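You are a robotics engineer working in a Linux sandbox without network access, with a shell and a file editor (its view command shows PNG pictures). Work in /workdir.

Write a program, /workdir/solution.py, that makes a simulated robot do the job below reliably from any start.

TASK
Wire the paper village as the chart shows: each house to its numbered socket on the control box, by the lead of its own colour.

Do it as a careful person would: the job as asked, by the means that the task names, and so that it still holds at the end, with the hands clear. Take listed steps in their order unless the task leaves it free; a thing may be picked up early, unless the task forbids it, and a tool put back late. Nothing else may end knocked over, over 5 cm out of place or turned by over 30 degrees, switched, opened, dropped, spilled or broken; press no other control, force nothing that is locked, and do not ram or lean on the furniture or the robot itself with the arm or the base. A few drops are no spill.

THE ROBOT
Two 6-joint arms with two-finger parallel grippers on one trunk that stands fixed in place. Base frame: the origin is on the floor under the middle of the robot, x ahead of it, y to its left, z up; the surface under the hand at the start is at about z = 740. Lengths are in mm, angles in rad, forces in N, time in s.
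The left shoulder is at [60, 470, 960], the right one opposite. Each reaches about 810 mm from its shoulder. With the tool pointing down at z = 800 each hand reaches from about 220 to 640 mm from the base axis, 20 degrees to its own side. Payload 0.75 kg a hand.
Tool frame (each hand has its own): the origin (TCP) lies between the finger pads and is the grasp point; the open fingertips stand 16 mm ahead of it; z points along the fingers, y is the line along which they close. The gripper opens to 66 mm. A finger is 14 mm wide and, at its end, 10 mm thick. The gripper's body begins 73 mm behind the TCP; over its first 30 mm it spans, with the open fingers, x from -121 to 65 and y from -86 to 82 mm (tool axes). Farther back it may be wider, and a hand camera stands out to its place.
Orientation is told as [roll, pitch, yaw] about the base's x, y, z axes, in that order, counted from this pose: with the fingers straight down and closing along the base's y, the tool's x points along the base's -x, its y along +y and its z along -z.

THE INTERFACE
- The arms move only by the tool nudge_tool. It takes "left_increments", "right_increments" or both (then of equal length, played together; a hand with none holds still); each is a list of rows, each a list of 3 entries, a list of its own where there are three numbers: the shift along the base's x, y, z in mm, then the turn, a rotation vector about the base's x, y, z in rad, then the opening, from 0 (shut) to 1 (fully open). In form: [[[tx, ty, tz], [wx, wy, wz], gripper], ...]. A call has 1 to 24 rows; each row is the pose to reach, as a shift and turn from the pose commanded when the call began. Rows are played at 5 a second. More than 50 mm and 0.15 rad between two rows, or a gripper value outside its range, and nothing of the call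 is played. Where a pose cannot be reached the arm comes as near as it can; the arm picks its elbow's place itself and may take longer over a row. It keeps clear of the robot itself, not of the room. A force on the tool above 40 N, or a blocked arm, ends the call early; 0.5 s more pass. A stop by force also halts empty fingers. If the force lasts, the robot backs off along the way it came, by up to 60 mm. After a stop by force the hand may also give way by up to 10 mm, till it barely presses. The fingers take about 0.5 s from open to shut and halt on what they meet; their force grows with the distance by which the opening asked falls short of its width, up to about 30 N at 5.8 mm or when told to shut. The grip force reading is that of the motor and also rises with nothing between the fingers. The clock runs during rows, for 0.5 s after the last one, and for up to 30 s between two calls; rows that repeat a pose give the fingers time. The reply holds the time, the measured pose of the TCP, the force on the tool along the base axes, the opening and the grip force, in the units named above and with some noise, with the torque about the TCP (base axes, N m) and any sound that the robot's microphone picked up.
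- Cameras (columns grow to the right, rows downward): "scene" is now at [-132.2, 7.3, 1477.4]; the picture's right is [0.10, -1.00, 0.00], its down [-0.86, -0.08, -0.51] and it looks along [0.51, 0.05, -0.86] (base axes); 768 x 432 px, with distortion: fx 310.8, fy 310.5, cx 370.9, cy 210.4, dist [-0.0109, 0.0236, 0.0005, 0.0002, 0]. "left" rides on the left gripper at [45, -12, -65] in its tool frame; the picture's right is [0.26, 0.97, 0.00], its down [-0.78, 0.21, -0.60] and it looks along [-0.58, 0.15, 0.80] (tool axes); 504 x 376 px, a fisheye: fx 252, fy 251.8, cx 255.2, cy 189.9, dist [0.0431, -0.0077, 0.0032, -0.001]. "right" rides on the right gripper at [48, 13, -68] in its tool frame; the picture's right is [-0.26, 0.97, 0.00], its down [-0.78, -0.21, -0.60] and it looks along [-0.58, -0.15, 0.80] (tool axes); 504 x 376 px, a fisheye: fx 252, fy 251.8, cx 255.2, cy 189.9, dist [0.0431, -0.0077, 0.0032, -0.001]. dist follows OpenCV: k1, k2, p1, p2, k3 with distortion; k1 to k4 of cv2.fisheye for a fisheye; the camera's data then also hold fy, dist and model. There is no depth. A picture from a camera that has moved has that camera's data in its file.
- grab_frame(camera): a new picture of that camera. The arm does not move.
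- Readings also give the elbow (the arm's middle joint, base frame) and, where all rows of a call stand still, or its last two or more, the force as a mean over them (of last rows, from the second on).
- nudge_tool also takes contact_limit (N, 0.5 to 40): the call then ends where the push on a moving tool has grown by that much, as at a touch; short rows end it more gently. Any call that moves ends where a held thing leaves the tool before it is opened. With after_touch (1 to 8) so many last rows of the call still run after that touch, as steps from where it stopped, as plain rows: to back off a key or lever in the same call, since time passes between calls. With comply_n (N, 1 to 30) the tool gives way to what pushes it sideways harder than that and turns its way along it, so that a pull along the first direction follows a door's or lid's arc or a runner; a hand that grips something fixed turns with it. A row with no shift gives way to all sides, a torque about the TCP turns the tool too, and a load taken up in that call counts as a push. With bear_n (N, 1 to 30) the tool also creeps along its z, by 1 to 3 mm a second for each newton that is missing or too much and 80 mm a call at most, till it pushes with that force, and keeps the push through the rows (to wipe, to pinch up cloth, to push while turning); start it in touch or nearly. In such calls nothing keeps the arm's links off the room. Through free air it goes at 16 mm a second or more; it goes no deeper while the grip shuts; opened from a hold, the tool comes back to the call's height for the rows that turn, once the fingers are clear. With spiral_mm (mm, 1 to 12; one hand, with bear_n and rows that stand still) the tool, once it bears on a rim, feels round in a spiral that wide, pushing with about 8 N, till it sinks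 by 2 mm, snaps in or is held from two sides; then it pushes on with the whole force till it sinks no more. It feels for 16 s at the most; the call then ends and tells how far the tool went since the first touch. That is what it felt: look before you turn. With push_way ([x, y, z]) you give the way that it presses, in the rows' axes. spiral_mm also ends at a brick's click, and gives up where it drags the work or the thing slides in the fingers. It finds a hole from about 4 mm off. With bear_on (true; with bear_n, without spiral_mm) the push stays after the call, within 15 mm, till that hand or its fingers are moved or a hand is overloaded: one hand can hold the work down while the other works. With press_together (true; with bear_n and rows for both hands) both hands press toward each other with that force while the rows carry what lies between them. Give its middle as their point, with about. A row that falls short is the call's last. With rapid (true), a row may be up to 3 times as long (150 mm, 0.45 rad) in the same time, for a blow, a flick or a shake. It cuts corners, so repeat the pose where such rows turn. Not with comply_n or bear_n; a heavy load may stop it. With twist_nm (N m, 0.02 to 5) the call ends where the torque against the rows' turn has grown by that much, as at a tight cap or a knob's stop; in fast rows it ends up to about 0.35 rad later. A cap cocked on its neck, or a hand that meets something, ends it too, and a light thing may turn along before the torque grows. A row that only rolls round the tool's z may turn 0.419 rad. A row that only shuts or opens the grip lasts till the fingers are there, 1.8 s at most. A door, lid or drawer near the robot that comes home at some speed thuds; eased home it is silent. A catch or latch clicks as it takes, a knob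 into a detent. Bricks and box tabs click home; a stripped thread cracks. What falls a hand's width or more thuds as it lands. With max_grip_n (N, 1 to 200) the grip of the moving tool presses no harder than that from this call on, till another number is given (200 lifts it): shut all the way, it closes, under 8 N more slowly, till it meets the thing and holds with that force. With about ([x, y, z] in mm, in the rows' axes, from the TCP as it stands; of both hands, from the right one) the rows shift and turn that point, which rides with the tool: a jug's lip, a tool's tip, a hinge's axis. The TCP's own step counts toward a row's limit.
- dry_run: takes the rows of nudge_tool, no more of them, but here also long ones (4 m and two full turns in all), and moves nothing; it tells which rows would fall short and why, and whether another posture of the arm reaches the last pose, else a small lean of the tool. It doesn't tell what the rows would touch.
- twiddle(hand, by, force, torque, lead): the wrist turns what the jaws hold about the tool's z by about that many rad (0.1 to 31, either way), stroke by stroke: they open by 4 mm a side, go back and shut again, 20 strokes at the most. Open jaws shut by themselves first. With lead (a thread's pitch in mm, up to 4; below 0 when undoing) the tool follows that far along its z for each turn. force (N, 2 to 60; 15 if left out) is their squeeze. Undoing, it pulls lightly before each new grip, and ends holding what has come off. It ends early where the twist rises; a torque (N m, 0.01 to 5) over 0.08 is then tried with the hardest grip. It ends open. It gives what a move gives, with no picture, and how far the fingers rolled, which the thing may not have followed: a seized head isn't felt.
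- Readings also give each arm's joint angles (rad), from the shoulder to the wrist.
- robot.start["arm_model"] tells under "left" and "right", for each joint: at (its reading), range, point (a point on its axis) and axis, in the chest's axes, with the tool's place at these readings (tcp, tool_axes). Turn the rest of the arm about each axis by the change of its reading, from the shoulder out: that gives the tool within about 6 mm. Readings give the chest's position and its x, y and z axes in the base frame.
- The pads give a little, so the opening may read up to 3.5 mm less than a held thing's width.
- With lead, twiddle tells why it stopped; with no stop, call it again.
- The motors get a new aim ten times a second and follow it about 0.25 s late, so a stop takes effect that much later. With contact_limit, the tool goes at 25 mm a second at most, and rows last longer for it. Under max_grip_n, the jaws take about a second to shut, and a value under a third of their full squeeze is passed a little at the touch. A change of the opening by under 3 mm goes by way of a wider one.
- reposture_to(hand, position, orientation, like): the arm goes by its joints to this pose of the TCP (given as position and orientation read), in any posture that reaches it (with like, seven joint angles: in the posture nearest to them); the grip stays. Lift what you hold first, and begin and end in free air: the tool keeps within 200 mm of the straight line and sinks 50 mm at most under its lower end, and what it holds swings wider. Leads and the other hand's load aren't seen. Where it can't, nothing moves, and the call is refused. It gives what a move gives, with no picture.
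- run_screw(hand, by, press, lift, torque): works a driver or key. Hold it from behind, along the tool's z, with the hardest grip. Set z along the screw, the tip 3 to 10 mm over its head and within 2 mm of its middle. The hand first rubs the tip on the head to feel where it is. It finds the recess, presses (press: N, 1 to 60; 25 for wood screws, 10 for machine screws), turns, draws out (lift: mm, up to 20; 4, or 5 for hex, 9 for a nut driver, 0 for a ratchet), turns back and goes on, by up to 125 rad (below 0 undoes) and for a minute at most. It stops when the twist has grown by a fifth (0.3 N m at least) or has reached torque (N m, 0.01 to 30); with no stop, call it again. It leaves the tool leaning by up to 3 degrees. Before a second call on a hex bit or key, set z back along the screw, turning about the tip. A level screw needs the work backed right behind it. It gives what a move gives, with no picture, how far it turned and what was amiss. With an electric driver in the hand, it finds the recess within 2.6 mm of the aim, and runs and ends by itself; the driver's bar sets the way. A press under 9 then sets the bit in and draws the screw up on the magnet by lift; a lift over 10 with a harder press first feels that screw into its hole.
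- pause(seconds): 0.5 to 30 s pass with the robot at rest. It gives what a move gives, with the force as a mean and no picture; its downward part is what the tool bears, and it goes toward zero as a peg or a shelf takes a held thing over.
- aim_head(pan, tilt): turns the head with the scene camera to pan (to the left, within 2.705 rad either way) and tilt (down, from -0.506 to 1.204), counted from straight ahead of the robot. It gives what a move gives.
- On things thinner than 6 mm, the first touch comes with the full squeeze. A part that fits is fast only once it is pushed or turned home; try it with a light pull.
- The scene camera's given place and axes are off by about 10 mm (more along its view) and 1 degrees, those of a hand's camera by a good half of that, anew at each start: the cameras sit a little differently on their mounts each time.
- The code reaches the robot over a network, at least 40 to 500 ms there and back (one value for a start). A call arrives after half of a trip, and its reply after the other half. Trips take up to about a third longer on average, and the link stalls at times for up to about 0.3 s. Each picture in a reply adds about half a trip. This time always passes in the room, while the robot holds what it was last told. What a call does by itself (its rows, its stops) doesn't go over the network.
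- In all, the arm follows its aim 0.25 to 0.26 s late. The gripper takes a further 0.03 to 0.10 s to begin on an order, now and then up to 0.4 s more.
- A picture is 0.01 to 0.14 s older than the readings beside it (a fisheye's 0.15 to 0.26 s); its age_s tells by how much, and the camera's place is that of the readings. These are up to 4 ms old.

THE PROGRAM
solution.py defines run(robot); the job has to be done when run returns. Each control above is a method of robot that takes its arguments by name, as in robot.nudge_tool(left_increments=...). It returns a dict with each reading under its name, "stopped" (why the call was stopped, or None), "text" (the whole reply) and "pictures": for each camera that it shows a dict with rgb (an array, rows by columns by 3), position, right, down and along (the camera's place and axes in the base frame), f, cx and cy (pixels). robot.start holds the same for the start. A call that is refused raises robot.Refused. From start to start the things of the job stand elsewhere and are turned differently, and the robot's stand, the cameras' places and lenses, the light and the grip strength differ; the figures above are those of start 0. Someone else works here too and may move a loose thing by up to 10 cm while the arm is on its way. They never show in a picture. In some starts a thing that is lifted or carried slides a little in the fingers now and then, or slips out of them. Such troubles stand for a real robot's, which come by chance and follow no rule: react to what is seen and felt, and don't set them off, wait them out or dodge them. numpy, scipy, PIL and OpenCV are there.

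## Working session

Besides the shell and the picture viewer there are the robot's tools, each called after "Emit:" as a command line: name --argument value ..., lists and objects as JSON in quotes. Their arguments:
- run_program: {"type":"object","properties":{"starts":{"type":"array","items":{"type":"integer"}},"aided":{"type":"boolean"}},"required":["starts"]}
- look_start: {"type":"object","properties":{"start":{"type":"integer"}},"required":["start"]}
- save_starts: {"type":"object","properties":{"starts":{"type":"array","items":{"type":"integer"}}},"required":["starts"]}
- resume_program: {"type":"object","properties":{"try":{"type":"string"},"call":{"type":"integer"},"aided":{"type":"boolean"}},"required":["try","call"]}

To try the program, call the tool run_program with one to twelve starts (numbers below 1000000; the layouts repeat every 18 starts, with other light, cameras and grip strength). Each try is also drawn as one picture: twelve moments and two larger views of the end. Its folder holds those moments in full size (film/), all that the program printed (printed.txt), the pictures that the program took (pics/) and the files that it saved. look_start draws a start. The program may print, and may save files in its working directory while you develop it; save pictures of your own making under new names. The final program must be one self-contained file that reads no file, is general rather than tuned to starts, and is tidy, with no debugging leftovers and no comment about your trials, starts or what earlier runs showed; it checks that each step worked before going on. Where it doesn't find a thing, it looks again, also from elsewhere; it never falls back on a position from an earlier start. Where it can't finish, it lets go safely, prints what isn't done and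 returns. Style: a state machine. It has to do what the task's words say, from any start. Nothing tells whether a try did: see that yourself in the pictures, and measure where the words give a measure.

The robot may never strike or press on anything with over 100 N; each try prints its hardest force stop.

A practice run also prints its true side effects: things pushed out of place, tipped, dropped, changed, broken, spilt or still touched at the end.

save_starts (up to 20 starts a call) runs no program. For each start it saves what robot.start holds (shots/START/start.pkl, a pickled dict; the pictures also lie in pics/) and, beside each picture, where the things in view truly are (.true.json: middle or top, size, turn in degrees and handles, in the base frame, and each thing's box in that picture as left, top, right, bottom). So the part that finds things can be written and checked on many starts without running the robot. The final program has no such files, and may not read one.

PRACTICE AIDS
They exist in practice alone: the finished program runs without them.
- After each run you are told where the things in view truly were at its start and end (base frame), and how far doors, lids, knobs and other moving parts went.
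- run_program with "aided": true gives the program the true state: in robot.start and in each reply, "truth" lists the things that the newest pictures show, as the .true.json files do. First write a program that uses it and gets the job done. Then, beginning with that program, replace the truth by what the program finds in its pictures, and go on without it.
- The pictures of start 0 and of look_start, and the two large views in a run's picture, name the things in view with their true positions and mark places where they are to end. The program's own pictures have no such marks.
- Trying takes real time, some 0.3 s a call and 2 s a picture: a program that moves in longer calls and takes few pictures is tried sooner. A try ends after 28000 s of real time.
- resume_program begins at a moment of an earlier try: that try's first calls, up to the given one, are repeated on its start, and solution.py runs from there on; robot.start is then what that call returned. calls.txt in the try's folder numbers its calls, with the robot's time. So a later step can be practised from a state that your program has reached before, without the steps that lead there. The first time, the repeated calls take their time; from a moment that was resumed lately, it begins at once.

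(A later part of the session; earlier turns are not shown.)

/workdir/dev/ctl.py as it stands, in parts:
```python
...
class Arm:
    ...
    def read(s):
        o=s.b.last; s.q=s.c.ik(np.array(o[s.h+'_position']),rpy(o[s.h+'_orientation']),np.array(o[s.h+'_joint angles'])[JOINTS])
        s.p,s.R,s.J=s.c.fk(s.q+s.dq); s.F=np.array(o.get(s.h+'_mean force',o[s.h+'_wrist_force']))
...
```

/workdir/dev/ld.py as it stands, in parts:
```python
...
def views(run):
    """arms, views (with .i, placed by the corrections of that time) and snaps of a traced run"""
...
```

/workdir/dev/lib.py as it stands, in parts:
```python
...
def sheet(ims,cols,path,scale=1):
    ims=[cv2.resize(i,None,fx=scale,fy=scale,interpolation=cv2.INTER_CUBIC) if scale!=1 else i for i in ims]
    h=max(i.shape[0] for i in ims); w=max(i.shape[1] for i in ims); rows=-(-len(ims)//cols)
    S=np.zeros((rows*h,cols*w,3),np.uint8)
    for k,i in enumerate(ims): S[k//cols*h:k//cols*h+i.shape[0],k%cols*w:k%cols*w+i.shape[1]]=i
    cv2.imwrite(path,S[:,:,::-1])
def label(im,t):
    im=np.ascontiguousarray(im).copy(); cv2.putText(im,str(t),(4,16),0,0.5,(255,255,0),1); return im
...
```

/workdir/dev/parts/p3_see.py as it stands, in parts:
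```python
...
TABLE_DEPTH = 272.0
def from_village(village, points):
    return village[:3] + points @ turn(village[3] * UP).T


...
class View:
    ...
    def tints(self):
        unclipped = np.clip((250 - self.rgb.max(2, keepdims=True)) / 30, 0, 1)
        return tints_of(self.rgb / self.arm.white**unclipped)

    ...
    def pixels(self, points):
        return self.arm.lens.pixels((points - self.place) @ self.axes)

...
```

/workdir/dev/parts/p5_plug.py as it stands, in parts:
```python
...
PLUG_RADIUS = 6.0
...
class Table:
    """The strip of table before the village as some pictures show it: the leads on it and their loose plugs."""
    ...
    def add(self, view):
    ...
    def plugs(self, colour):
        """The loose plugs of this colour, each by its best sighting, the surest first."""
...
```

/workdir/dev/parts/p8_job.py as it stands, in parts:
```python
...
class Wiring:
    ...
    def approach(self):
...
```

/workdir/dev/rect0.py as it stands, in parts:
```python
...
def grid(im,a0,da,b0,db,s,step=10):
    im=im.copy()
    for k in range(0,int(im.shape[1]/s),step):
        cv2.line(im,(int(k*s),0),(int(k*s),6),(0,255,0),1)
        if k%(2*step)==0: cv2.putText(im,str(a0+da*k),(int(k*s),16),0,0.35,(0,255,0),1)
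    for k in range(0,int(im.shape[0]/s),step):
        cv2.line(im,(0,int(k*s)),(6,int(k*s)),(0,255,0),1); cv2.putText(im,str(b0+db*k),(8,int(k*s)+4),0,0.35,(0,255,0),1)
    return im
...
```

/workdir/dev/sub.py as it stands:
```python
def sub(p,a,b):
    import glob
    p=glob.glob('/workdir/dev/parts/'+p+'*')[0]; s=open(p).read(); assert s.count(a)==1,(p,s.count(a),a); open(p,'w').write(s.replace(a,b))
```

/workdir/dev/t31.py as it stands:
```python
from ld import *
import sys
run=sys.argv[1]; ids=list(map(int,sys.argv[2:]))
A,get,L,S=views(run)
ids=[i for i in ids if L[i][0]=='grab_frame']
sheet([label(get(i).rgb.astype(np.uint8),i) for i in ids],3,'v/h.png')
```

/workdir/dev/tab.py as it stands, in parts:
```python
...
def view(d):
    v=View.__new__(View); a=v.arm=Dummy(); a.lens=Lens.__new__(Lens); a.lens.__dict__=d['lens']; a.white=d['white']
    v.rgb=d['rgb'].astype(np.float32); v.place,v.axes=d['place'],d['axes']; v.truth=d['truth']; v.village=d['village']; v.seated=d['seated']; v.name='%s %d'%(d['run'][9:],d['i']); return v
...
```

View /workdir/dev/v/h.png

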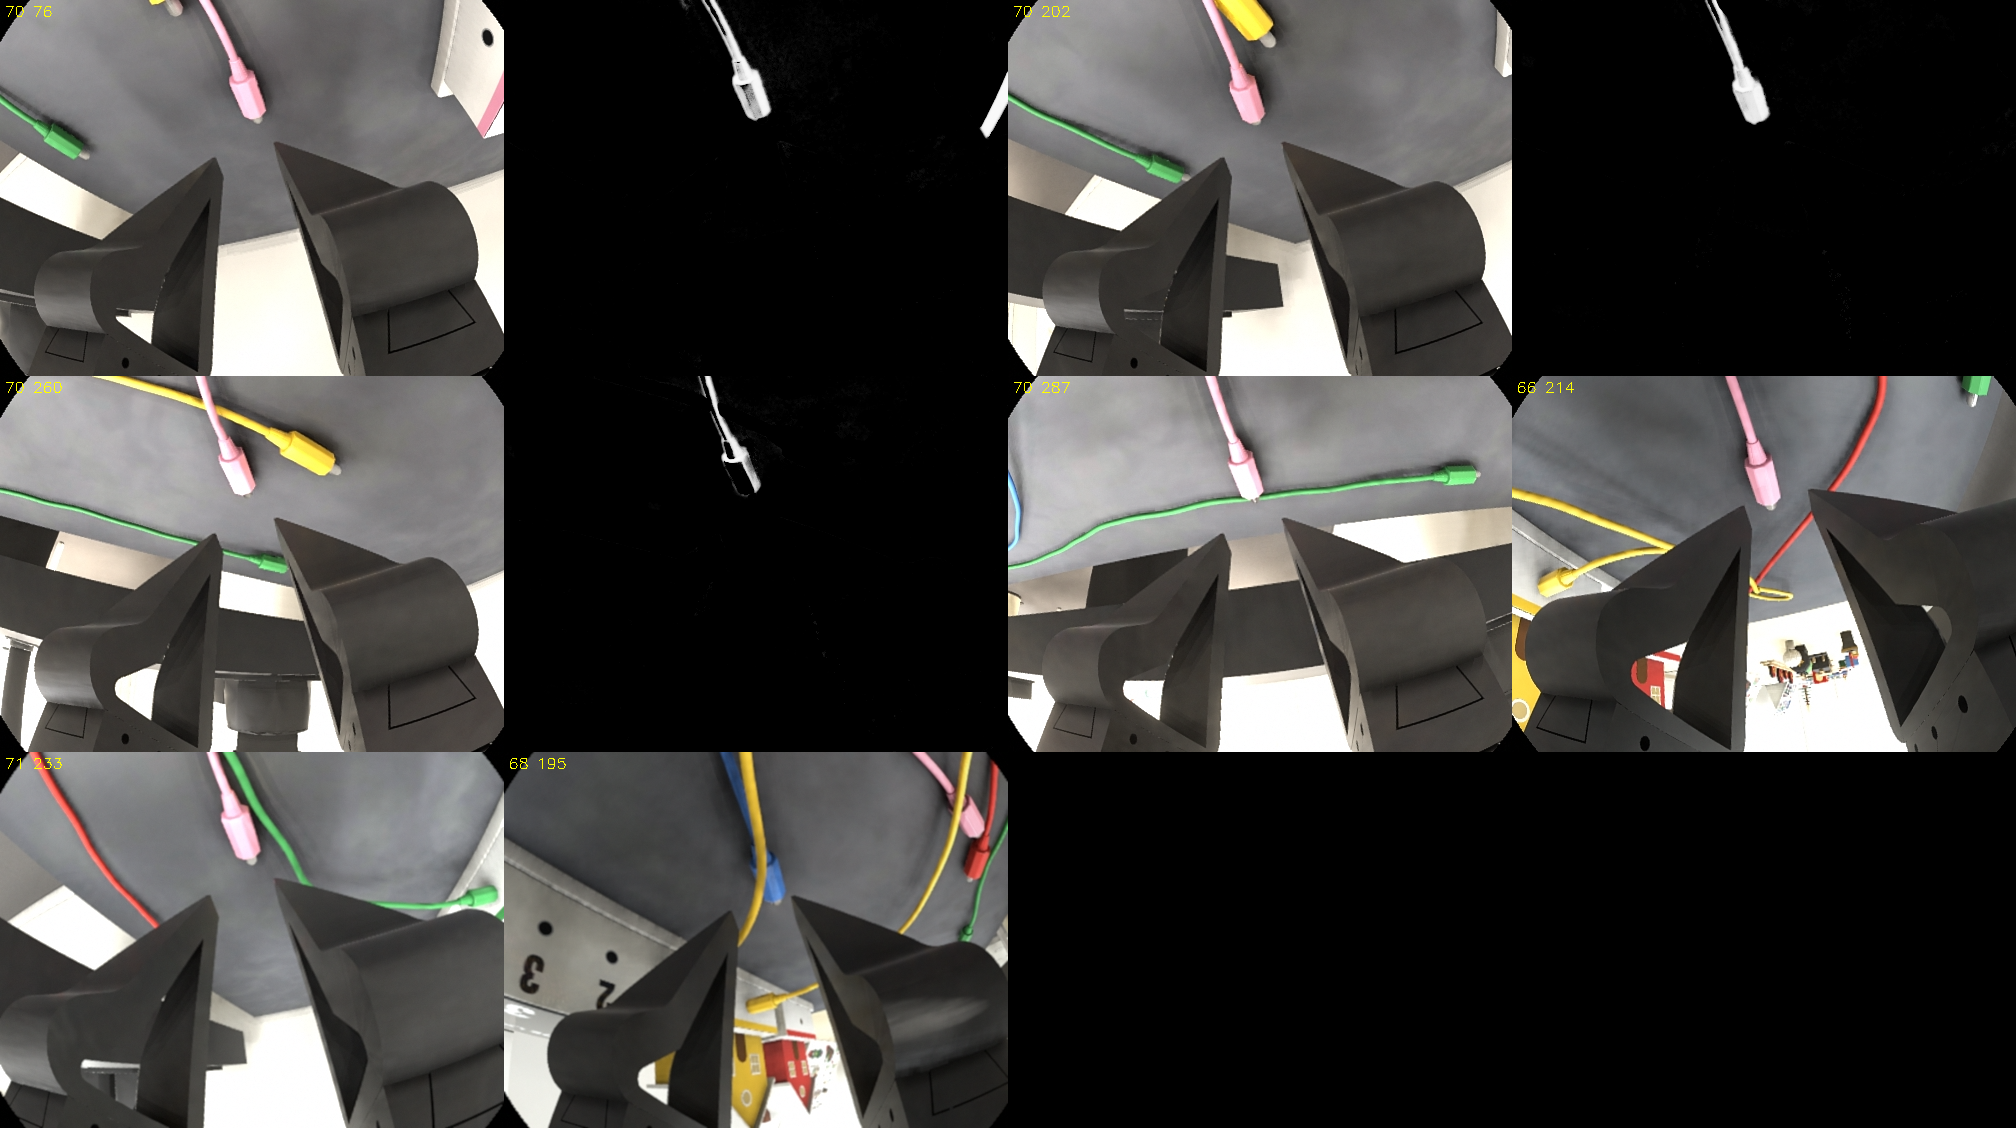

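```bash
cd /workdir/dev; cat > t46.py <<'E'
from ld import *
ims=[]
for run,ids in (('025_start70',[76,202,260,287,67,68]),('025_start66',[214]),('025_start71',[233])):
    A,get,L,S=views(run)
    for i in ids:
        if L[i][0]!='grab_frame': i+=1
        v=get(i); t=Table(v.village,v.seated,['pink']); t.add(v)
        px=v.pixels(t.places).astype(np.float32)
        im=cv2.remap(v.rgb,px,None,cv2.INTER_LINEAR).astype(np.uint8)
        m=np.zeros_like(im); m[t.leads['pink'][v]]=(255,100,200); m[t.leads['yellow'][v]]=(255,255,0)
        ims.append(np.hstack([label(im.copy(),run[-2:]+' %d'%i),m]))
        if i in (260,287): 
            r=v.rgb[60:125,215:265].reshape(-1,3); r=r[r[:,0]>240]; print(np.percentile(r,[10,50,90,98],axis=0))
cv2.imwrite('v/h.png',np.vstack(ims)[:,:,::-1])
E
python t46.py
```

```text
[[251.  173.  180. ]
 [255.  243.5 254. ]
 [255.  255.  255. ]
 [255.  255.  255. ]]
[[252. 198. 216.]
 [255. 253. 254.]
 [255. 255. 255.]
 [255. 255. 255.]]
```

View /workdir/dev/v/h.png

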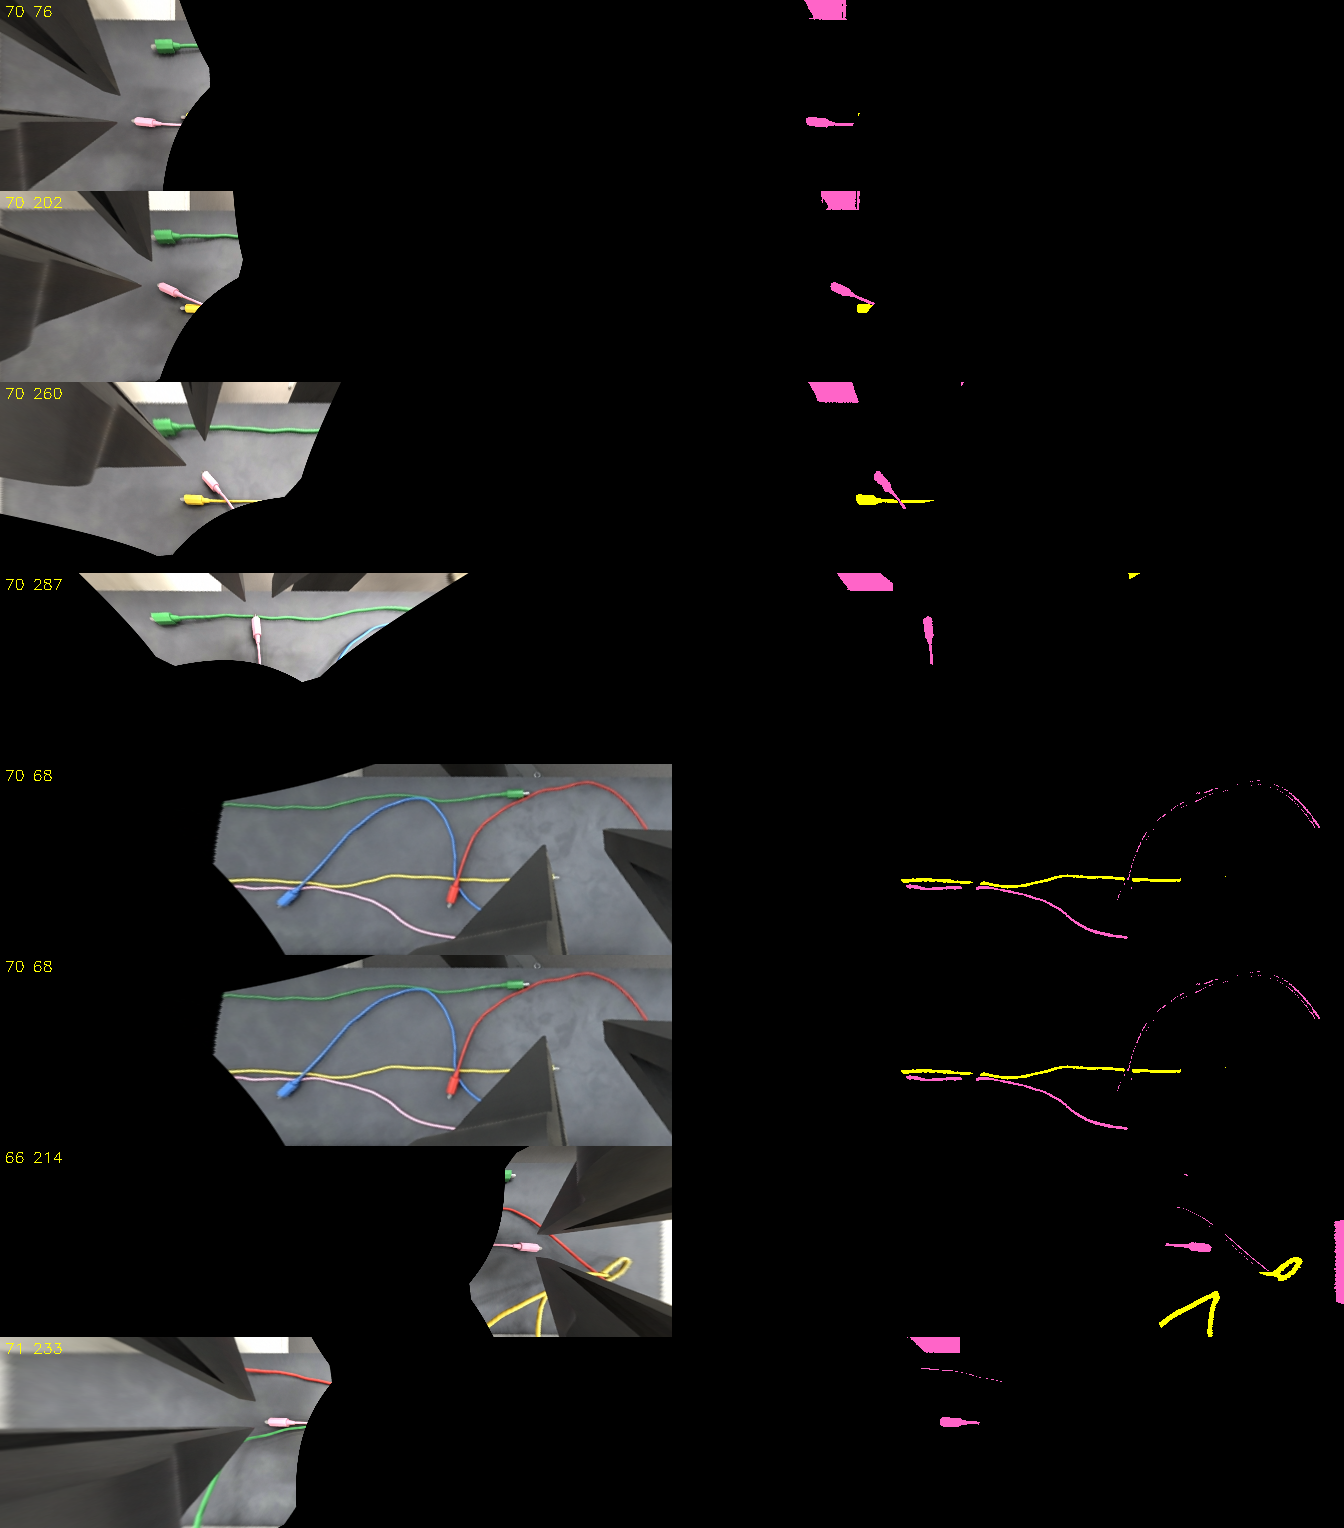

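```bash
cd /workdir/dev; cp -r parts parts_025; python - <<'E'
from sub import sub
sub('p5','''        cells = grid(*map(np.arange, self.SHAPE), [0]).reshape(*self.SHAPE, 3)
        self.places = from_village(village, self.CORNER + self.CELL * cells)
''','''        cells = self.CORNER + self.CELL * grid(*map(np.arange, self.SHAPE), [0]).reshape(*self.SHAPE, 3)
        self.places = from_village(village, cells)
        self.dark = (cells[..., 0] > 16 - TABLE_DEPTH) & (cells[..., 1] > -590) & (cells[..., 1] < 355)
''')
sub('p5','''            lead = self.leads[colour][view] = cv2.remap(tint, pixels, None, cv2.INTER_LINEAR) > 0.45
            thickness = cv2.distanceTransform(lead.astype(np.uint8), cv2.DIST_L2, 0) * self.CELL
''','''            tinted = [cv2.remap(image, pixels, None, cv2.INTER_LINEAR) > 0.45 for image in (tint, view.tints[colour])]
            lead = self.leads[colour][view] = np.where(self.dark, *tinted)
            thickness = cv2.distanceTransform(lead.astype(np.uint8), cv2.DIST_L2, 0) * self.CELL
            thickness[ndimage.maximum_filter(thickness, 17) > 2 * PLUG_RADIUS] = 0
''')
E
cat > t47.py <<'E'
# close looks of approach(): old vs new detection
from ld import *
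import re
from multiprocessing import Pool
old={}; [exec(open(f).read(),old) for f in sorted(glob.glob('/workdir/dev/parts_025/p[1-5]*.py'))]
def one(run):
    A,get,L,S=views(run); out=[]
    tr=open('/workdir/runs/%s/trace.txt'%run).read().split('\n'); marks=[(int(l.split()[0]),l) for l in tr if ' == ' in l]
    for (i,l),(j,_) in zip(marks,marks[1:]):
        m=re.search(r'== approach (\w+) (\w+) hole \d \[([^\]]*)\]',l)
        if not m: continue
        c=np.array(m.group(3).split(),float)
        k=[k for k in range(i+1,j+1) if L[k][0]=='grab_frame'][:1]
        for k in k:
            v=get(k); res=[]
            for T in (old['Table'],Table):
                t=T(v.village,v.seated,[m.group(2)]); t.add(v); P=t.plugs(m.group(2))
                res.append([(int(np.linalg.norm(p.centre[:2]-c[:2])),round(float(p.likeness),2)) for p in P])
            out.append((run,k,m.group(2),*res))
    return out
if __name__=='__main__':
    R=sum(Pool(8).map(one,[f.split('/')[-1] for n in sys.argv[1:] for f in sorted(glob.glob('/workdir/runs/%s_*'%n))]),[])
    print(len(R))
    for r in R:
        if r[3]!=r[4] or not any(d<25 for d,_ in r[4]): print(*r)
E
nproc; time python t47.py 025
```

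```text
2
137
025_start66 214 pink [] [(1, 0.92)]
025_start68 195 blue [] []
025_start70 76 pink [] [(0, 0.85)]
025_start70 93 pink [] [(1, 0.85)]
025_start70 202 pink [] [(1, 0.85)]
025_start70 260 pink [(143, 0.61), (160, 0.54)] [(1, 0.88)]
025_start70 287 pink [(97, 0.68), (131, 0.55)] [(1, 0.9)]
025_start70 294 pink [(97, 0.66), (132, 0.55)] [(1, 0.9)]
025_start70 303 pink [(100, 0.7), (129, 0.57)] [(0, 0.9)]
025_start70 330 pink [(12, 0.81), (78, 0.58), (58, 0.52)] [(12, 0.81)]
025_start71 233 pink [(111, 0.55), (115, 0.49)] [(1, 0.83)]
025_start71 240 pink [(1, 0.84), (112, 0.52), (114, 0.46)] [(1, 0.84)]
real	0m29.744s
user	0m56.674s
sys	0m1.190s
```

```bash
cd /workdir/runs; awk '$1>=30 && $1<=39 || $1>=51 && $1<=58|| $1>=70 && $1<=78' 025_start68/trace.txt | grep -v plugs| cut -c1-150; cd ../dev; cat > t48.py <<'E'
from ld import *
ims=[]
A,get,L,S=views('025_start68')
for i in [i for i in range(31,79) if L[i][0]=='grab_frame' and L[i-1][0]!='grab_frame' and L[i+1][0]!='grab_frame']: ims.append(label(get(i).rgb.astype(np.uint8),'68 %d'%i))
ims=(ims+ims)[:4]
for r in (69,73,75,76):
    A,get,L,S=views('025_start%d'%r)
    i=[i for i in range(len(L)) if L[i][0]=='grab_frame' and L[i][1]['camera']=='right'][-3]
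    ims.append(label(get(i).rgb.astype(np.uint8),'%d %d'%(r,i)))
sheet(ims,4,'v/h.png')
E
python t48.py; for r in 69 73 75 76; do grep " ins " ../runs/025_start$r/trace.txt | tail -10 | awk '{printf "%s:%s ",$4,$7}'; echo; done
```

```text
30 t67 == tug right yellow [447.1 -71.8 806.5] yaw 272 -> [262.9  48.2] stance [5. 0.] cost 7.0 cpu 42
31 t76    l 10 [ 346.2  308.2 1030.   -15.   -11.     0. ] e [ 1.5 -0.2  4.4  0.2 -0.2 -1.1] F [ 5.3 -3.2  1.5] w 66.0
32 t81    r 21 [447.  -68.8 850.6 -88.2   5.    0. ] e [ 0.4 -2.8 -5.9  0.1  2.2 -0.6] F [-9.1 -8.5 -0.1] w 24.2
34 t84    r 4 [447.  -68.8 816.6 -88.2   5.    0. ] e [-1.5 -0.6 -2.6  0.   0.1  0.2] F [1.3 1.2 2.8] w 24.2
35 t85    r 3 [447.  -68.8 803.1 -88.2   5.    0. ] e [-1.5 -0.5  0.6  0.1  0.1  0.1] F [-1.3 -1.   1.9] w 24.2
36 t86    r 2 [447.  -68.8 800.1 -88.2   5.    0. ] e [-1.   0.4  0.8  0.1 -0.2  0. ] F [-5.2 -5.4  3.6] w 23.7
37 t87    r 2 [447.  -68.8 797.1 -88.2   5.    0. ] e [-1.1  0.8  2.1  0.  -0.2  0. ] F [-8.  -7.4  3.6] w 23.7
38 t88    r 2 [447.  -68.8 797.1 -88.2   5.    0. ] e [ 0.3  1.5  1.6  0.  -0.4  0.3] F [-4.3 -4.2  2.3] w 0.0
38 t88 !! yellow lead: cable not gripped
39 t90    r 2 [447.  -68.8 797.1 -88.2   5.    0. ] e [-1.4  1.3  1.5  0.1 -0.1  0.2] F [-2.4 -2.7  0.1] w 23.6
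39 t90 == look_over_table  cpu 45
51 t120 == tug left yellow [438.   39.9 746.5] yaw 305 -> [262.9  99.9] stance [20.  0.] cost 9.0 cpu 68
52 t129    r 7 [ 337.6 -266.9 1030.    15.   -11.    -0. ] e [ 0.9 -0.   3.3 -0.3  0.1  0.6] F [4.8 3.3 1.6] w 24.0
53 t134    l 19 [436.2  42.3 792.1 -54.7  20.    0. ] e [-3.9  5.1 -3.  -0.7 -0.7 -1.1] F [-4.9  4.6  2.5] w 24.1
55 t137    l 4 [436.2  42.3 758.1 -54.7  20.    0. ] e [-2.2 -0.9  1.2 -0.3  0.2  0.2] F [-1.2  3.6  2.5] w 24.1
56 t138    l 4 [436.2  42.3 744.6 -54.7  20.    0. ] e [-0.6 -1.7  4.9 -0.   0.4 -0. ] F [-7.7  7.5  7.4] w 24.2
57 t139    l 2 [436.2  42.3 744.6 -54.7  20.    0. ] e [ 0.2 -2.4  5.1  0.   0.5  0. ] F [-5.8  4.5  6.2] w 0.1
57 t139 !! yellow lead: cable not gripped
58 t140    l 2 [436.2  42.3 744.6 -54.7  20.    0. ] e [ 0.1 -2.9  5.  -0.   0.8  0. ] F [-4.8  3.7  5.5] w 23.7
58 t140 == look_over_table  cpu 70
70 t167 == approach left yellow hole 1 [383.2 318.6 746.5] yaw 95 L0.76 stance [25.  0.] cost 30.4 cpu 91
71 t175    r 7 [ 336.5 -265.  1030.    15.   -11.    -0. ] e [ 2.  -0.2  2.1 -0.3 -0.3  0.4] F [ 0.   0.1 -2.9] w 24.0
72 t179    l 13 [358.9 221.9 892.7  54.3  10.8   0.1] e [-2.4 -0.5  5.7 -0.6  0.9 -0.1] F [ 4.3 -5.1 -1.2] w 24.1
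73 t182    l 13 [383.5 315.7 792.5  95.   25.    0. ] e [-2.8  1.3  0.5 -0.3  0.8  0.3] F [-3.5  2.7  2. ] w 24.1
74 t182 == grasp left yellow hole 1 [382.3 318.1 746.5] yaw 95 L0.91 stance [25.  0.] cost 0.0 cpu 92
75 t184    l 4 [382.6 315.1 758.5  95.   25.    0. ] e [-2.3  1.2 -0.5 -0.   0.1 -0. ] F [-0.9  0.   1.6] w 24.1
76 t186    l 4 [382.6 315.1 745.   95.   25.    0. ] e [-0.4 -0.3  1.8  0.1 -0.  -0.2] F [-6.9  2.6  5.6] w 24.1
77 t187    l 2 [382.6 315.1 745.   95.   25.    0. ] e [-0.3 -0.4  1.9  0.2 -0.  -0.2] F [-5.3  2.1  6.7] w 11.4
78 t188    l 5 [382.6 315.1 792.5  95.   25.    0. ] e [ 0.9  0.4  1.1 -0.   0.1 -0.2] F [-1.1 -0.1 -3.6] w 11.3
0:0.75 1:1.25 7:1.0 8:1.0 9:1.0 2:0.5 3:0.75 4:-0.25 5:0.5 6:0.75 
0:1.0 1:0.75 7:1.0 8:0.75 9:0.75 2:0.5 3:0.5 4:0.25 5:0.5 6:1.0 
0:1.25 1:1.25 7:0.75 8:1.25 9:1.5 2:1.0 3:0.75 4:0.75 5:0.75 6:0.5 
0:1.25 1:1.25 7:0.75 8:0.75 9:0.75 2:0.75 3:0.75 4:0.25 5:0.75 6:0.5 
```

View /workdir/dev/v/h.png

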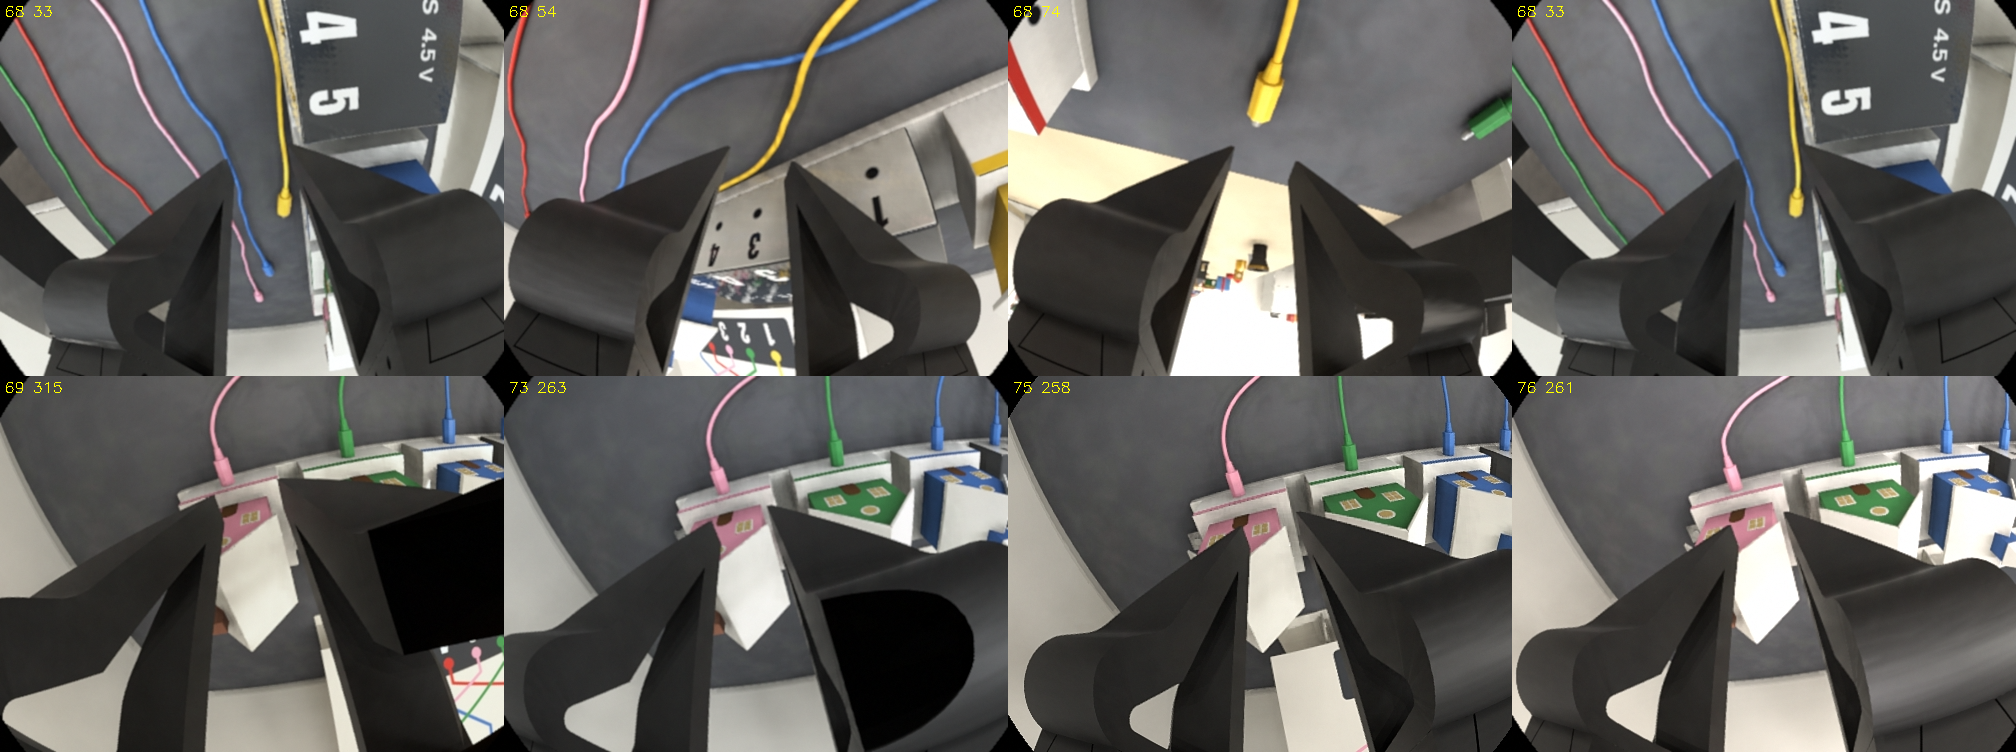

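```bash
cd /workdir/runs; python - <<'E'
import glob,re
for f in sorted(glob.glob('019_*/trace.txt')+glob.glob('02[0-5]_*/trace.txt')):
    ls=open(f).read().split('\n'); st=''
    for k,l in enumerate(ls):
        m=re.search(r'== (\w+)( \w+ \w+( hole \d)?)?',l)
        if m: st=m.group(0)[3:]
        if 'heard' in l and 'pop' in l:
            j=next((j for j in range(k,len(ls)) if '== inspect' in ls[j]),None)
            if j is None: print(f[:11],l.split()[0],st,'NO INSPECT'); continue
            e=next((e for e in range(j+1,len(ls)) if '== ' in ls[e]),len(ls)-1)
            g=' '.join('%s:%s'%(x.split()[3],x.split()[6]) for x in ls[j:e] if ' ins ' in x)
            print(f[:11],l.split()[0],st,'|',re.search('heard:(.*)',l).group(1)[:14],'|',g,'->',' '.join(ls[e].split()[3:8]))
E
echo; for r in 66 67 68 70 71 72 74; do grep -E "== push_home| ins " 025_start$r/trace.txt | awk '{ if($3=="ins") printf "%s:%s ",$4,$7; else printf "PUSH %s | ",$8}'; echo; done
```

```text
019_start26 159 carry |  pop | 7:0.5 7:1.0 7:0.0 9:0.0 9:0.0 9:0.0 4:-0.5 4:0.5 4:0.0 -> look_over_table cpu 63
019_start32 188 tug left blue |  pop stopped i | 1:-0.5 1:0.0 1:-0.5 7:-1.5 7:-1.0 7:-1.5 9:-1.5 9:-1.0 9:-2.0 4:0.0 4:-1.0 4:-1.0 -> look_over_table cpu 89
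019_start34 314 push_home left red hole 0 |  pop | 0:0.5 0:1.0 0:8.0 1:0.5 1:0.5 1:-0.5 7:1.0 7:1.0 7:0.0 8:1.0 8:1.0 8:2.5 9:1.5 9:1.5 9:0.0 2:0.0 2:0.0 2:-0.5 3:0.0 3:-0.5 4:0.0 4:-1.0 4:-1.0 5:0.0 5:0.0 6:0.0 6:0.5 6:0.0 -> push_home left red hole 0
019_start34 417 tug left red |  pop | 1:0.0 1:0.5 1:0.0 7:0.5 7:1.0 7:0.0 8:1.0 8:1.5 8:1.0 9:1.5 9:1.0 9:0.0 2:0.0 2:0.0 2:-0.5 3:0.0 3:-0.5 4:0.5 4:0.0 4:-1.0 5:0.0 5:0.0 6:0.5 6:0.5 6:0.5 -> look_over_table cpu 132
019_start34 476 tug left red |  pop | 1:0.0 1:0.0 1:-0.5 7:0.5 7:1.0 7:0.5 8:1.0 8:1.5 8:2.5 9:1.5 9:2.0 9:0.0 2:0.0 2:0.0 2:-1.0 3:0.0 3:-1.0 4:0.0 4:0.0 4:-1.0 5:0.0 5:0.0 6:0.0 6:0.5 6:0.5 -> look_over_table cpu 145
019_start34 534 tug left red |  pop | 1:0.0 1:0.5 1:-0.5 7:1.0 7:1.0 7:0.5 8:1.0 8:1.0 8:3.5 9:2.5 9:2.0 9:0.0 2:0.0 2:0.0 2:-1.0 3:0.0 3:-1.0 4:0.5 4:-1.0 4:-1.0 5:0.0 5:-0.5 6:0.0 6:0.5 6:0.5 -> look_over_table cpu 158
019_start34 594 tug left red |  pop | 1:0.0 1:0.5 1:-0.5 7:1.5 7:0.5 7:0.5 8:1.5 8:0.5 8:2.5 9:2.0 9:1.0 9:0.5 2:0.0 2:0.0 2:-1.0 3:0.0 3:-1.0 4:0.0 4:-1.0 4:-1.0 5:0.0 5:-0.5 6:0.5 6:0.0 6:0.5 -> look_over_table cpu 174
019_start34 672 tug left red NO INSPECT
019_start41 213 tug right red |  pop | 1:2.5 1:2.5 1:2.0 9:0.5 9:0.0 9:-0.5 2:1.5 2:1.5 2:1.5 4:1.5 4:1.5 4:1.5 6:0.5 6:0.5 -> push_home left yellow hole 1
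019_start41 422 tug left red |  pop | 1:2.5 1:3.0 1:2.0 7:2.0 7:1.5 7:1.0 8:1.0 8:1.0 8:0.5 9:0.5 9:0.5 9:0.0 2:1.0 2:2.0 2:2.0 3:1.0 3:2.0 3:1.5 3:1.5 4:2.0 4:1.5 4:1.0 5:1.5 5:1.0 5:1.0 6:1.0 6:1.0 -> push_home left yellow hole 2
019_start41 493 tug right red |  pop | 1:2.5 1:3.0 1:2.0 7:2.0 7:1.5 7:1.0 8:1.0 8:0.5 8:0.5 9:0.5 9:0.5 9:0.0 2:1.5 2:1.5 2:1.5 3:1.0 3:1.5 3:1.0 3:1.5 4:2.0 4:1.5 4:0.5 6:1.5 6:1.5 -> look_over_table cpu 151
019_start41 574 look_over_table |  pop | 1:2.0 1:3.0 1:1.0 7:1.5 7:1.0 7:1.0 8:0.5 8:0.0 8:0.5 9:0.5 9:0.0 9:0.0 3:1.0 3:2.0 3:0.5 3:1.0 4:2.0 4:0.5 4:0.5 5:2.0 5:0.5 5:1.5 6:0.5 6:1.5 -> look_over_table cpu 179
019_start41 574 look_over_table |  pop | 1:2.0 1:3.0 1:1.0 7:1.5 7:1.0 7:1.0 8:0.5 8:0.0 8:0.5 9:0.5 9:0.0 9:0.0 3:1.0 3:2.0 3:0.5 3:1.0 4:2.0 4:0.5 4:0.5 5:2.0 5:0.5 5:1.5 6:0.5 6:1.5 -> look_over_table cpu 179
022_start62 180 carry |  pop | 1:1.0 7:1.0 2:0.5 4:0.0 6:0.25 -> look_over_table cpu 73
022_start62 219 tug left pink |  pop | 1:1.25 7:1.0 2:0.75 6:0.5 -> look_over_table cpu 85
022_start62 278 tug left pink |  pop | 1:1.0 7:1.0 2:1.0 6:0.75 -> look_over_table cpu 112
022_start62 328 tug left pink |  pop | 1:1.0 7:1.25 2:1.5 6:0.5 -> push_home left yellow hole 2
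022_start62 387 tug left pink |  pop | 1:1.25 7:1.25 2:0.25 6:0.75 -> look_over_table cpu 152
022_start62 447 tug right pink |  pop, pop | 1:1.0 7:1.0 6:0.75 -> look_over_table cpu 185
024_start36 949 look_over_table |  pop | 0:1.25 1:0.75 9:1.0 5:0.5 6:0.25 -> look_over_table cpu 395
024_start36 962 grasp right yellow hole 2 |  pop | 0:1.25 1:0.75 9:1.0 5:0.5 6:0.25 -> look_over_table cpu 395
024_start44 319 grasp right yellow hole 2 |  pop | 1:0.75 7:8.25 4:0.25 6:0.5 -> push_home right blue hole 7
024_start44 337 push_home right blue hole 7 |  pop | 1:0.75 4:0.5 6:0.5 -> look_over_table cpu 141
024_start44 712 tug right blue |  pop | 1:1.0 4:0.5 6:0.5 -> look_over_table cpu 269
024_start44 743 tug left pink |  pop | 1:1.0 6:5.5 -> push_home right blue hole 6
024_start44 859 carry |  pop | 1:2.0 2:0.75 6:8.5 -> push_home right blue hole 6
024_start44 1005 tug left pink |  pop | 1:2.0 7:1.0 2:0.5 6:0.5 -> push_home left yellow hole 1
024_start46 353 lay_down |  pop, pop | 1:0.25 7:1.0 9:1.0 5:1.0 6:0.75 -> look_over_table cpu 127
024_start46 387 tug right yellow |  pop | 1:0.25 7:1.25 9:1.0 6:0.75 -> look_over_table cpu 138
025_start72 233 carry |  pop | 0:1.0 1:1.0 7:0.75 2:2.25 4:0.5 5:0.5 6:0.5 -> push_home left yellow hole 2

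0:1.25 1:1.0 7:0.75 8:1.5 9:1.0 2:3.25 3:0.25 4:0.25 5:0.25 6:0.75 PUSH 2 | 0:1.25 1:1.0 7:0.75 8:1.5 9:0.75 2:0.25 3:0.0 4:0.5 5:0.5 6:0.25 
0:1.0 1:0.75 7:2.0 8:1.0 9:1.0 2:0.5 3:0.25 4:0.25 5:0.5 6:0.75 PUSH 7 | 0:1.0 1:1.0 7:1.25 8:1.0 9:1.0 2:0.75 3:0.25 4:0.25 5:0.5 6:0.75 
0:1.25 1:1.25 7:0.5 8:1.0 9:0.75 2:2.0 3:1.0 4:0.25 5:0.75 6:0.75 PUSH 2 | 0:1.0 1:1.5 7:1.0 8:0.75 9:0.75 2:1.0 3:1.0 4:0.5 5:1.0 6:0.75 
1:1.25 7:2.25 9:1.0 2:0.5 4:0.25 5:0.5 6:1.0 PUSH 7 | 0:1.0 1:1.0 7:1.25 8:1.25 9:1.0 2:0.75 3:0.25 4:0.5 5:0.5 6:1.0 
0:1.0 1:1.0 7:0.75 8:0.75 9:0.75 2:0.5 3:1.25 4:0.5 5:0.75 6:1.0 PUSH 3 | 0:0.75 1:1.0 7:1.0 8:0.75 9:1.0 2:0.5 3:0.25 4:0.25 5:0.25 6:1.0 
0:1.0 1:1.0 7:0.75 2:2.25 4:0.5 5:0.5 6:0.5 PUSH 2 | 0:0.75 1:0.75 7:0.75 8:0.75 9:1.25 2:0.25 3:0.5 4:0.5 5:0.25 6:0.25 
0:1.25 1:1.25 7:0.75 8:1.75 9:1.0 2:0.5 3:1.0 4:0.5 5:0.75 6:1.0 PUSH 8 | 0:1.25 1:1.0 7:1.0 8:1.5 9:1.0 2:0.25 3:1.0 4:0.25 5:0.75 6:0.75 
```

```bash
cd /workdir/runs; python - <<'E'
import glob,re
for r,h in((66,2),(67,7),(68,2),(70,7),(71,3),(72,2),(74,8)):
    ls=open('025_start%d/trace.txt'%r).read().split('\n'); on=False; out=[]
    for l in ls:
        if '==' in l:
            m=re.search(r'== (grasp|push_home) \w+ \w+ hole (\d)',l)
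            if m: on=int(m.group(2))==h; out+=['|'+m.group(1)] if on else []
            if re.search('look_over|inspect',l): on=False
        if on:
            if 'press' in l: out.append(' '.join(l.split()[2:6]))
            if 'heard' in l: out.append(l[l.index('heard'):][:20])
            if 'stopped in' in l and '!!' in l: out.append('STOP')
            if ' seat ' in l: out.append('seat '+l.split()[6])
    print(r,h,*out,sep='  ')
E
python - <<'E'
import glob,re
n=0;ns=[]
for f in sorted(glob.glob('/workdir/runs/02[2-5]_*/trace.txt')):
    snap=False
    for l in open(f):
        m=re.search(r'== (grasp|push_home) \w+ \w+ hole (\d)',l)
        if m: snap=False; kind=m.group(1)
        if 'heard' in l and 'snap' in l: snap=True
        if ' seat ' in l:
            n+=1
            if not snap: ns.append((f[14:25],l.split()[0],kind,l.split()[3],l.split()[6]))
print(n); [print(*x) for x in ns]
E
```

```text
66  2  |grasp  press 3 gap 6.4  heard: snap  press 12.0 gap -1.5  seat 0.75  |push_home  press 12.0 gap 2.1  STOP  press 20.0 gap 2.1  seat 1.5
67  7  |grasp  press 3 gap 6.1  heard: snap  press 12.0 gap -0.6  seat 2.25  |push_home  press 12.0 gap 2.0  press 20.0 gap 2.0  seat 1.25
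68  2  |grasp  press 3 gap 6.8  heard: snap  press 12.0 gap -1.0  seat 1.0  |push_home  press 12.0 gap 2.4  press 20.0 gap 2.4  seat 1.25
70  7  |grasp  press 3 gap 5.9  heard: snap  press 12.0 gap -1.0  seat 2.25  |push_home  press 12.0 gap 0.9  press 20.0 gap 1.0  seat 1.0
71  3  |grasp  press 3 gap 5.0  heard: snap  press 12.0 gap -2.8  seat 1.25  |push_home  press 12.0 gap -0.6  STOP  press 20.0 gap -1.7  seat 1.25
72  2  |grasp  heard: pop  press 3 gap 3.2  press 12.0 gap -1.4  STOP  press 20.0 gap -3.6  seat 2.0  |push_home  heard: snap  press 12.0 gap 0.5  seat 0.75
74  8  |grasp  press 3 gap 8.5  heard: snap  press 12.0 gap 3.4  seat 3.0  |push_home  press 12.0 gap 2.3  press 20.0 gap 2.3  seat 2.5
256
022_start58 303 push_home 3 1.75
022_start62 348 push_home 2 1.0
022_start62 653 push_home 6 0.75
024_start37 369 push_home 6 1.0
024_start37 865 push_home 6 1.75
024_start37 884 push_home 2 1.5
024_start38 185 push_home 6 1.5
024_start39 275 push_home 4 1.0
024_start39 785 push_home 4 1.25
024_start44 395 push_home 4 1.5
024_start44 448 push_home 4 1.25
024_start44 497 push_home 7 5.25
024_start44 516 push_home 7 5.0
024_start44 536 push_home 7 5.0
024_start44 555 push_home 7 5.25
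024_start44 621 push_home 4 1.0
024_start44 765 push_home 6 1.25
024_start44 827 push_home 6 1.0
024_start44 889 push_home 6 3.5
024_start44 1026 push_home 1 1.0
024_start46 171 push_home 6 0.5
024_start46 609 push_home 3 1.5
025_start66 323 push_home 2 1.5
025_start67 298 push_home 7 1.25
025_start68 374 push_home 2 1.25
025_start70 462 push_home 7 1.0
025_start71 320 push_home 3 1.25
025_start72 243 grasp 2 2.0
025_start74 286 push_home 8 2.5
```

```bash
cd /workdir/runs; awk '$1>=222 && $1<=262' 025_start72/trace.txt | grep -v " ins " | cut -c1-190; grep -n "heard" 025_start72/trace.txt | cut -c1-12,100-200 | tr '\n' ' '; cd ../dev; python t31.py 025_start72 232 235 243 245 246 248
```

```text
222 t414    l 14 [ 340.8  175.5 1030.   -15.   -11.     0. ] e [ 3.5 -4.7  2.2  0.2  0.  -0.2] F [-5.1  4.2 -2.3] w 19.5
224 t414 == approach right yellow hole 2 [ 369.9 -273.3  746.5] yaw -74 L0.58 stance [25.  0.] cost 41.6 cpu 92
224 t414    plugs y(369,-273,0|-73 0.58)
225 t417    l 8 [ 340.8  342.6 1030.   -15.   -11.     0. ] e [ 1.4 -1.6  5.5  0.5  0.7 -0.3] F [ 5.  -2.6  1.5] w 19.5
226 t423    r 24 [ 369.  -270.5  792.5  -74.    25.     0. ] e [-3.2 -3.   1.3  0.2  1.7 -0.8] F [0.9 0.4 3.1] w 23.7
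227 t423 == grasp right yellow hole 2 [ 368.3 -274.5  746.5] yaw -80 L0.83 stance [25.  0.] cost 1.6 cpu 93
228 t425    r 4 [ 367.8 -271.6  758.5  -80.    25.     0. ] e [ 0.1 -1.1  0.2 -0.1  0.3  0.2] F [-2.5 -2.7  1.9] w 23.7
229 t427    r 4 [ 367.8 -271.6  745.   -80.    25.     0. ] e [-0.3 -1.   1.6 -0.1  0.1  0.3] F [-4.2 -3.1  6.9] w 23.9
230 t428    r 2 [ 367.8 -271.6  745.   -80.    25.     0. ] e [-1.7 -1.4  1.5 -0.3  0.3 -0. ] F [-4.8 -1.6  8.7] w 11.8
231 t429    r 5 [ 367.8 -271.6  792.5  -80.    25.     0. ] e [ 1.1  0.  -0.1 -0.1  0.   0. ] F [-0.2 -0.2 -4.4] w 11.8
232 t429    hold [ 6.8  0.2 -4.9  0. ] lean 25 L0.79 holes [] 
232 t429 == carry  cpu 93
233 t435    r 23 [417.9  80.9 798.7   0.   25.   15. ] e [ -0.   -3.2 -12.8   0.3  -2.   -0.7] F [0.8 1.4 2.3] w 11.8 heard: pop
233 t435 == insert  cpu 94
234 t436    r 3 [425.9  80.9 775.7   0.   25.   15. ] e [ 0.4 -0.5 -0.8 -0.1 -0.   0.2] F [-2.8 -5.9  3.1] w 11.8
235 t436    hold [ 6.9  0.2 -5.3 -1.1] lean 24 L0.69 holes [2] 
236 t438    r 3 [432.7  80.8 780.1   0.   23.9  15. ] e [-0.5 -1.1 -1.6 -0.2 -0.2 -0.2] F [ -6.6 -10.1   2.3] w 11.8
237 t440    r 2 [438.7  80.8 780.1   0.   23.9  15. ] e [-0.9 -0.4 -0.7 -0.2 -0.1  0.1] F [-5.5 -8.7  2.1] w 11.8
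238 t441    r 6 [445.2  80.8 780.1   0.   23.9  15. ] e [ 3.3 -1.3  0.1 -0.2  0.  -0.1] F [-7.3 -5.1  2.7] w 11.8
238 t441    press 3 gap 3.2 (0, 1)
239 t444    r 10 [451.7  80.8 780.1   0.   23.9  15. ] e [ 1.4  0.7 -4.   0.2 -0.3 -0.1] F [-7.1 -9.1 -1.2] w 11.8
239 t444    press 12.0 gap -1.4 (0, 1)
240 t446    r 10 [455.4  81.2 776.    0.6  24.7  15.5] e [0. 0. 0. 0. 0. 0.] F [-3.  -6.   0.5] w 11.8 stopped in row 6 (right hand): the arm was blocked; the commanded pose is now the measu
240 t446 !! push ended early: stopped in row 6 (right hand): the arm was blocked; the commanded pose is now the measured one
240 t446    press 20.0 gap -3.6 (0, 1)
240 t446 == let_go  cpu 95
241 t447    r 2 [455.4  81.2 776.    0.6  24.7  15.5] e [ 0.3 -0.8  0.4  0.   0.  -0.3] F [-4.  -6.5  0.7] w 19.9
242 t449    r 4 [441.2  72.  807.1   0.6  24.7  15.2] e [-0.7  0.7  2.3 -0.3 -0.4 -0.5] F [ 8.1 11.5 -2.6] w 19.9
243 t449    seat 2 yellow gap 2.0 
243 t449 == look_over_table  cpu 95
243 t449 == inspect  cpu 95
244 t453    l 16 [440.6 245.4 930.    0.    0.    0. ] e [ 0.1 -1.5 -5.9 -0.  -0.8  0.5] F [-4.8  3.8 -0.6] w 19.5
244 t453    r 16 [ 440.7 -334.6  930.    -0.     0.    -0. ] e [ 2.7  3.8 15.6 -1.   0.   1.7] F [ 1.1  0.6 -3. ] w 19.9
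247 t456    l 8 [440.7  85.4 930.    0.    0.    0. ] e [-2.5 -1.8 -6.5 -0.4  0.1  0.5] F [-6.3  6.7 -1.4] w 19.5
247 t456    r 8 [ 440.7 -174.6  930.    -0.     0.    -0. ] e [-1.4  2.8 -2.3  0.6 -0.1 -0.4] F [-5.4 -4.4 -0.6] w 19.9
250 t459    l 7 [380.7 175.4 890.    0.   15.    0. ] e [ 1.8  1.9  4.2  0.3  0.1 -0.4] F [ 4.  -3.9 -1.2] w 19.5
250 t459    r 7 [ 380.7 -264.6  890.    -0.    15.    -0. ] e [ 0.6  0.2  5.6 -0.1  0.4  0.5] F [ 4.3  3.3 -1.2] w 19.9
252 t459 == push_home left yellow hole 2 gap 2.2 cpu 98
253 t464    r 10 [ 340.7 -264.6 1030.    15.   -11.    -0. ] e [ 2.8  0.2 -0.5 -0.3 -0.3  0.1] F [-4.7 -2.6 -1.8] w 19.9
254 t466    l 7 [434.4  82.4 814.8   0.   25.    0. ] e [-0.7  3.5 -1.8 -0.2 -0.1  0.4] F [-4.9  4.6  2.1] w 23.6
255 t467    l 2 [434.4  82.4 814.8   0.   25.    0. ] e [ 0.3  1.3 -1.7 -0.2  0.1 -0. ] F [-2.8  5.4  2.1] w 23.6
256 t468    l 6 [453.4  82.4 774.    0.   25.    0. ] e [-2.3 -0.3 -0.7  0.  -0.  -0.2] F [-3.9  4.7  3.1] w 23.6
257 t470    l 2 [453.4  82.4 774.    0.   25.    0. ] e [-0.7  0.5 -0.2 -0.1 -0.   0.1] F [-4.1  4.6  2.3] w 23.6
258 t471    l 2 [453.4  82.4 774.    0.   25.    0. ] e [-0.7  0.4 -0.1  0.1 -0.2  0.2] F [-4.8  5.   1.6] w 11.5
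259 t473    l 10 [455.7  82.4 774.    0.   25.    0. ] e [-0.5  0.5 -0.5  0.2 -0.2  0.3] F [-7.8  5.7  4.1] w 11.6 heard: snap
259 t473    press 12.0 gap 0.5 (0.0, 0.0)
259 t473 == let_go  cpu 98
260 t475    l 2 [455.7  82.4 774.    0.   25.    0. ] e [ 3.7  2.3 -0.   0.3  0.1 -0. ] F [-3.4  3.   2.2] w 19.7
261 t476    l 4 [444.5  84.6 805.6   0.4  25.1  -0. ] e [ 1.4 -1.1 -1.1 -0.1 -0.2  0.3] F [ 5.2 -6.6 -2.9] w 19.7
262 t476    seat 2 yellow gap 0.75 
262 t476 == look_over_table  cpu 99
61:60 t128  -1.8 -0.4] w 11.7 heard: snap 90:81 t163  [-1.8 -0.3 -2.9] w 11.8 heard: snap 145:131 t2595 -4.4 -0.1] w 11.8 heard: snap 176:154 t2995  0.  -0.7] w 11.5 heard: snap 202:174 t332   2.3  2.3] w 11.6 heard: snap 232:197 t373F [ 0.6  2.1 -3.4] w 11.8 heard: snap 259:218 t4083  1.7  1. ] w 11.6 heard: snap 278:233 t435F [0.8 1.4 2.3] w 11.8 heard: pop 317:259 t4738  5.7  4.1] w 11.6 heard: snap 349:286 t519F [1.1 0.7 0.1] w 11.5 heard: snap 376:307 t5562  5.1  0.6] w 11.2 heard: snap 406:331 t595F [-5.  -1.9  1.7] w 11.7 heard: snap 
```

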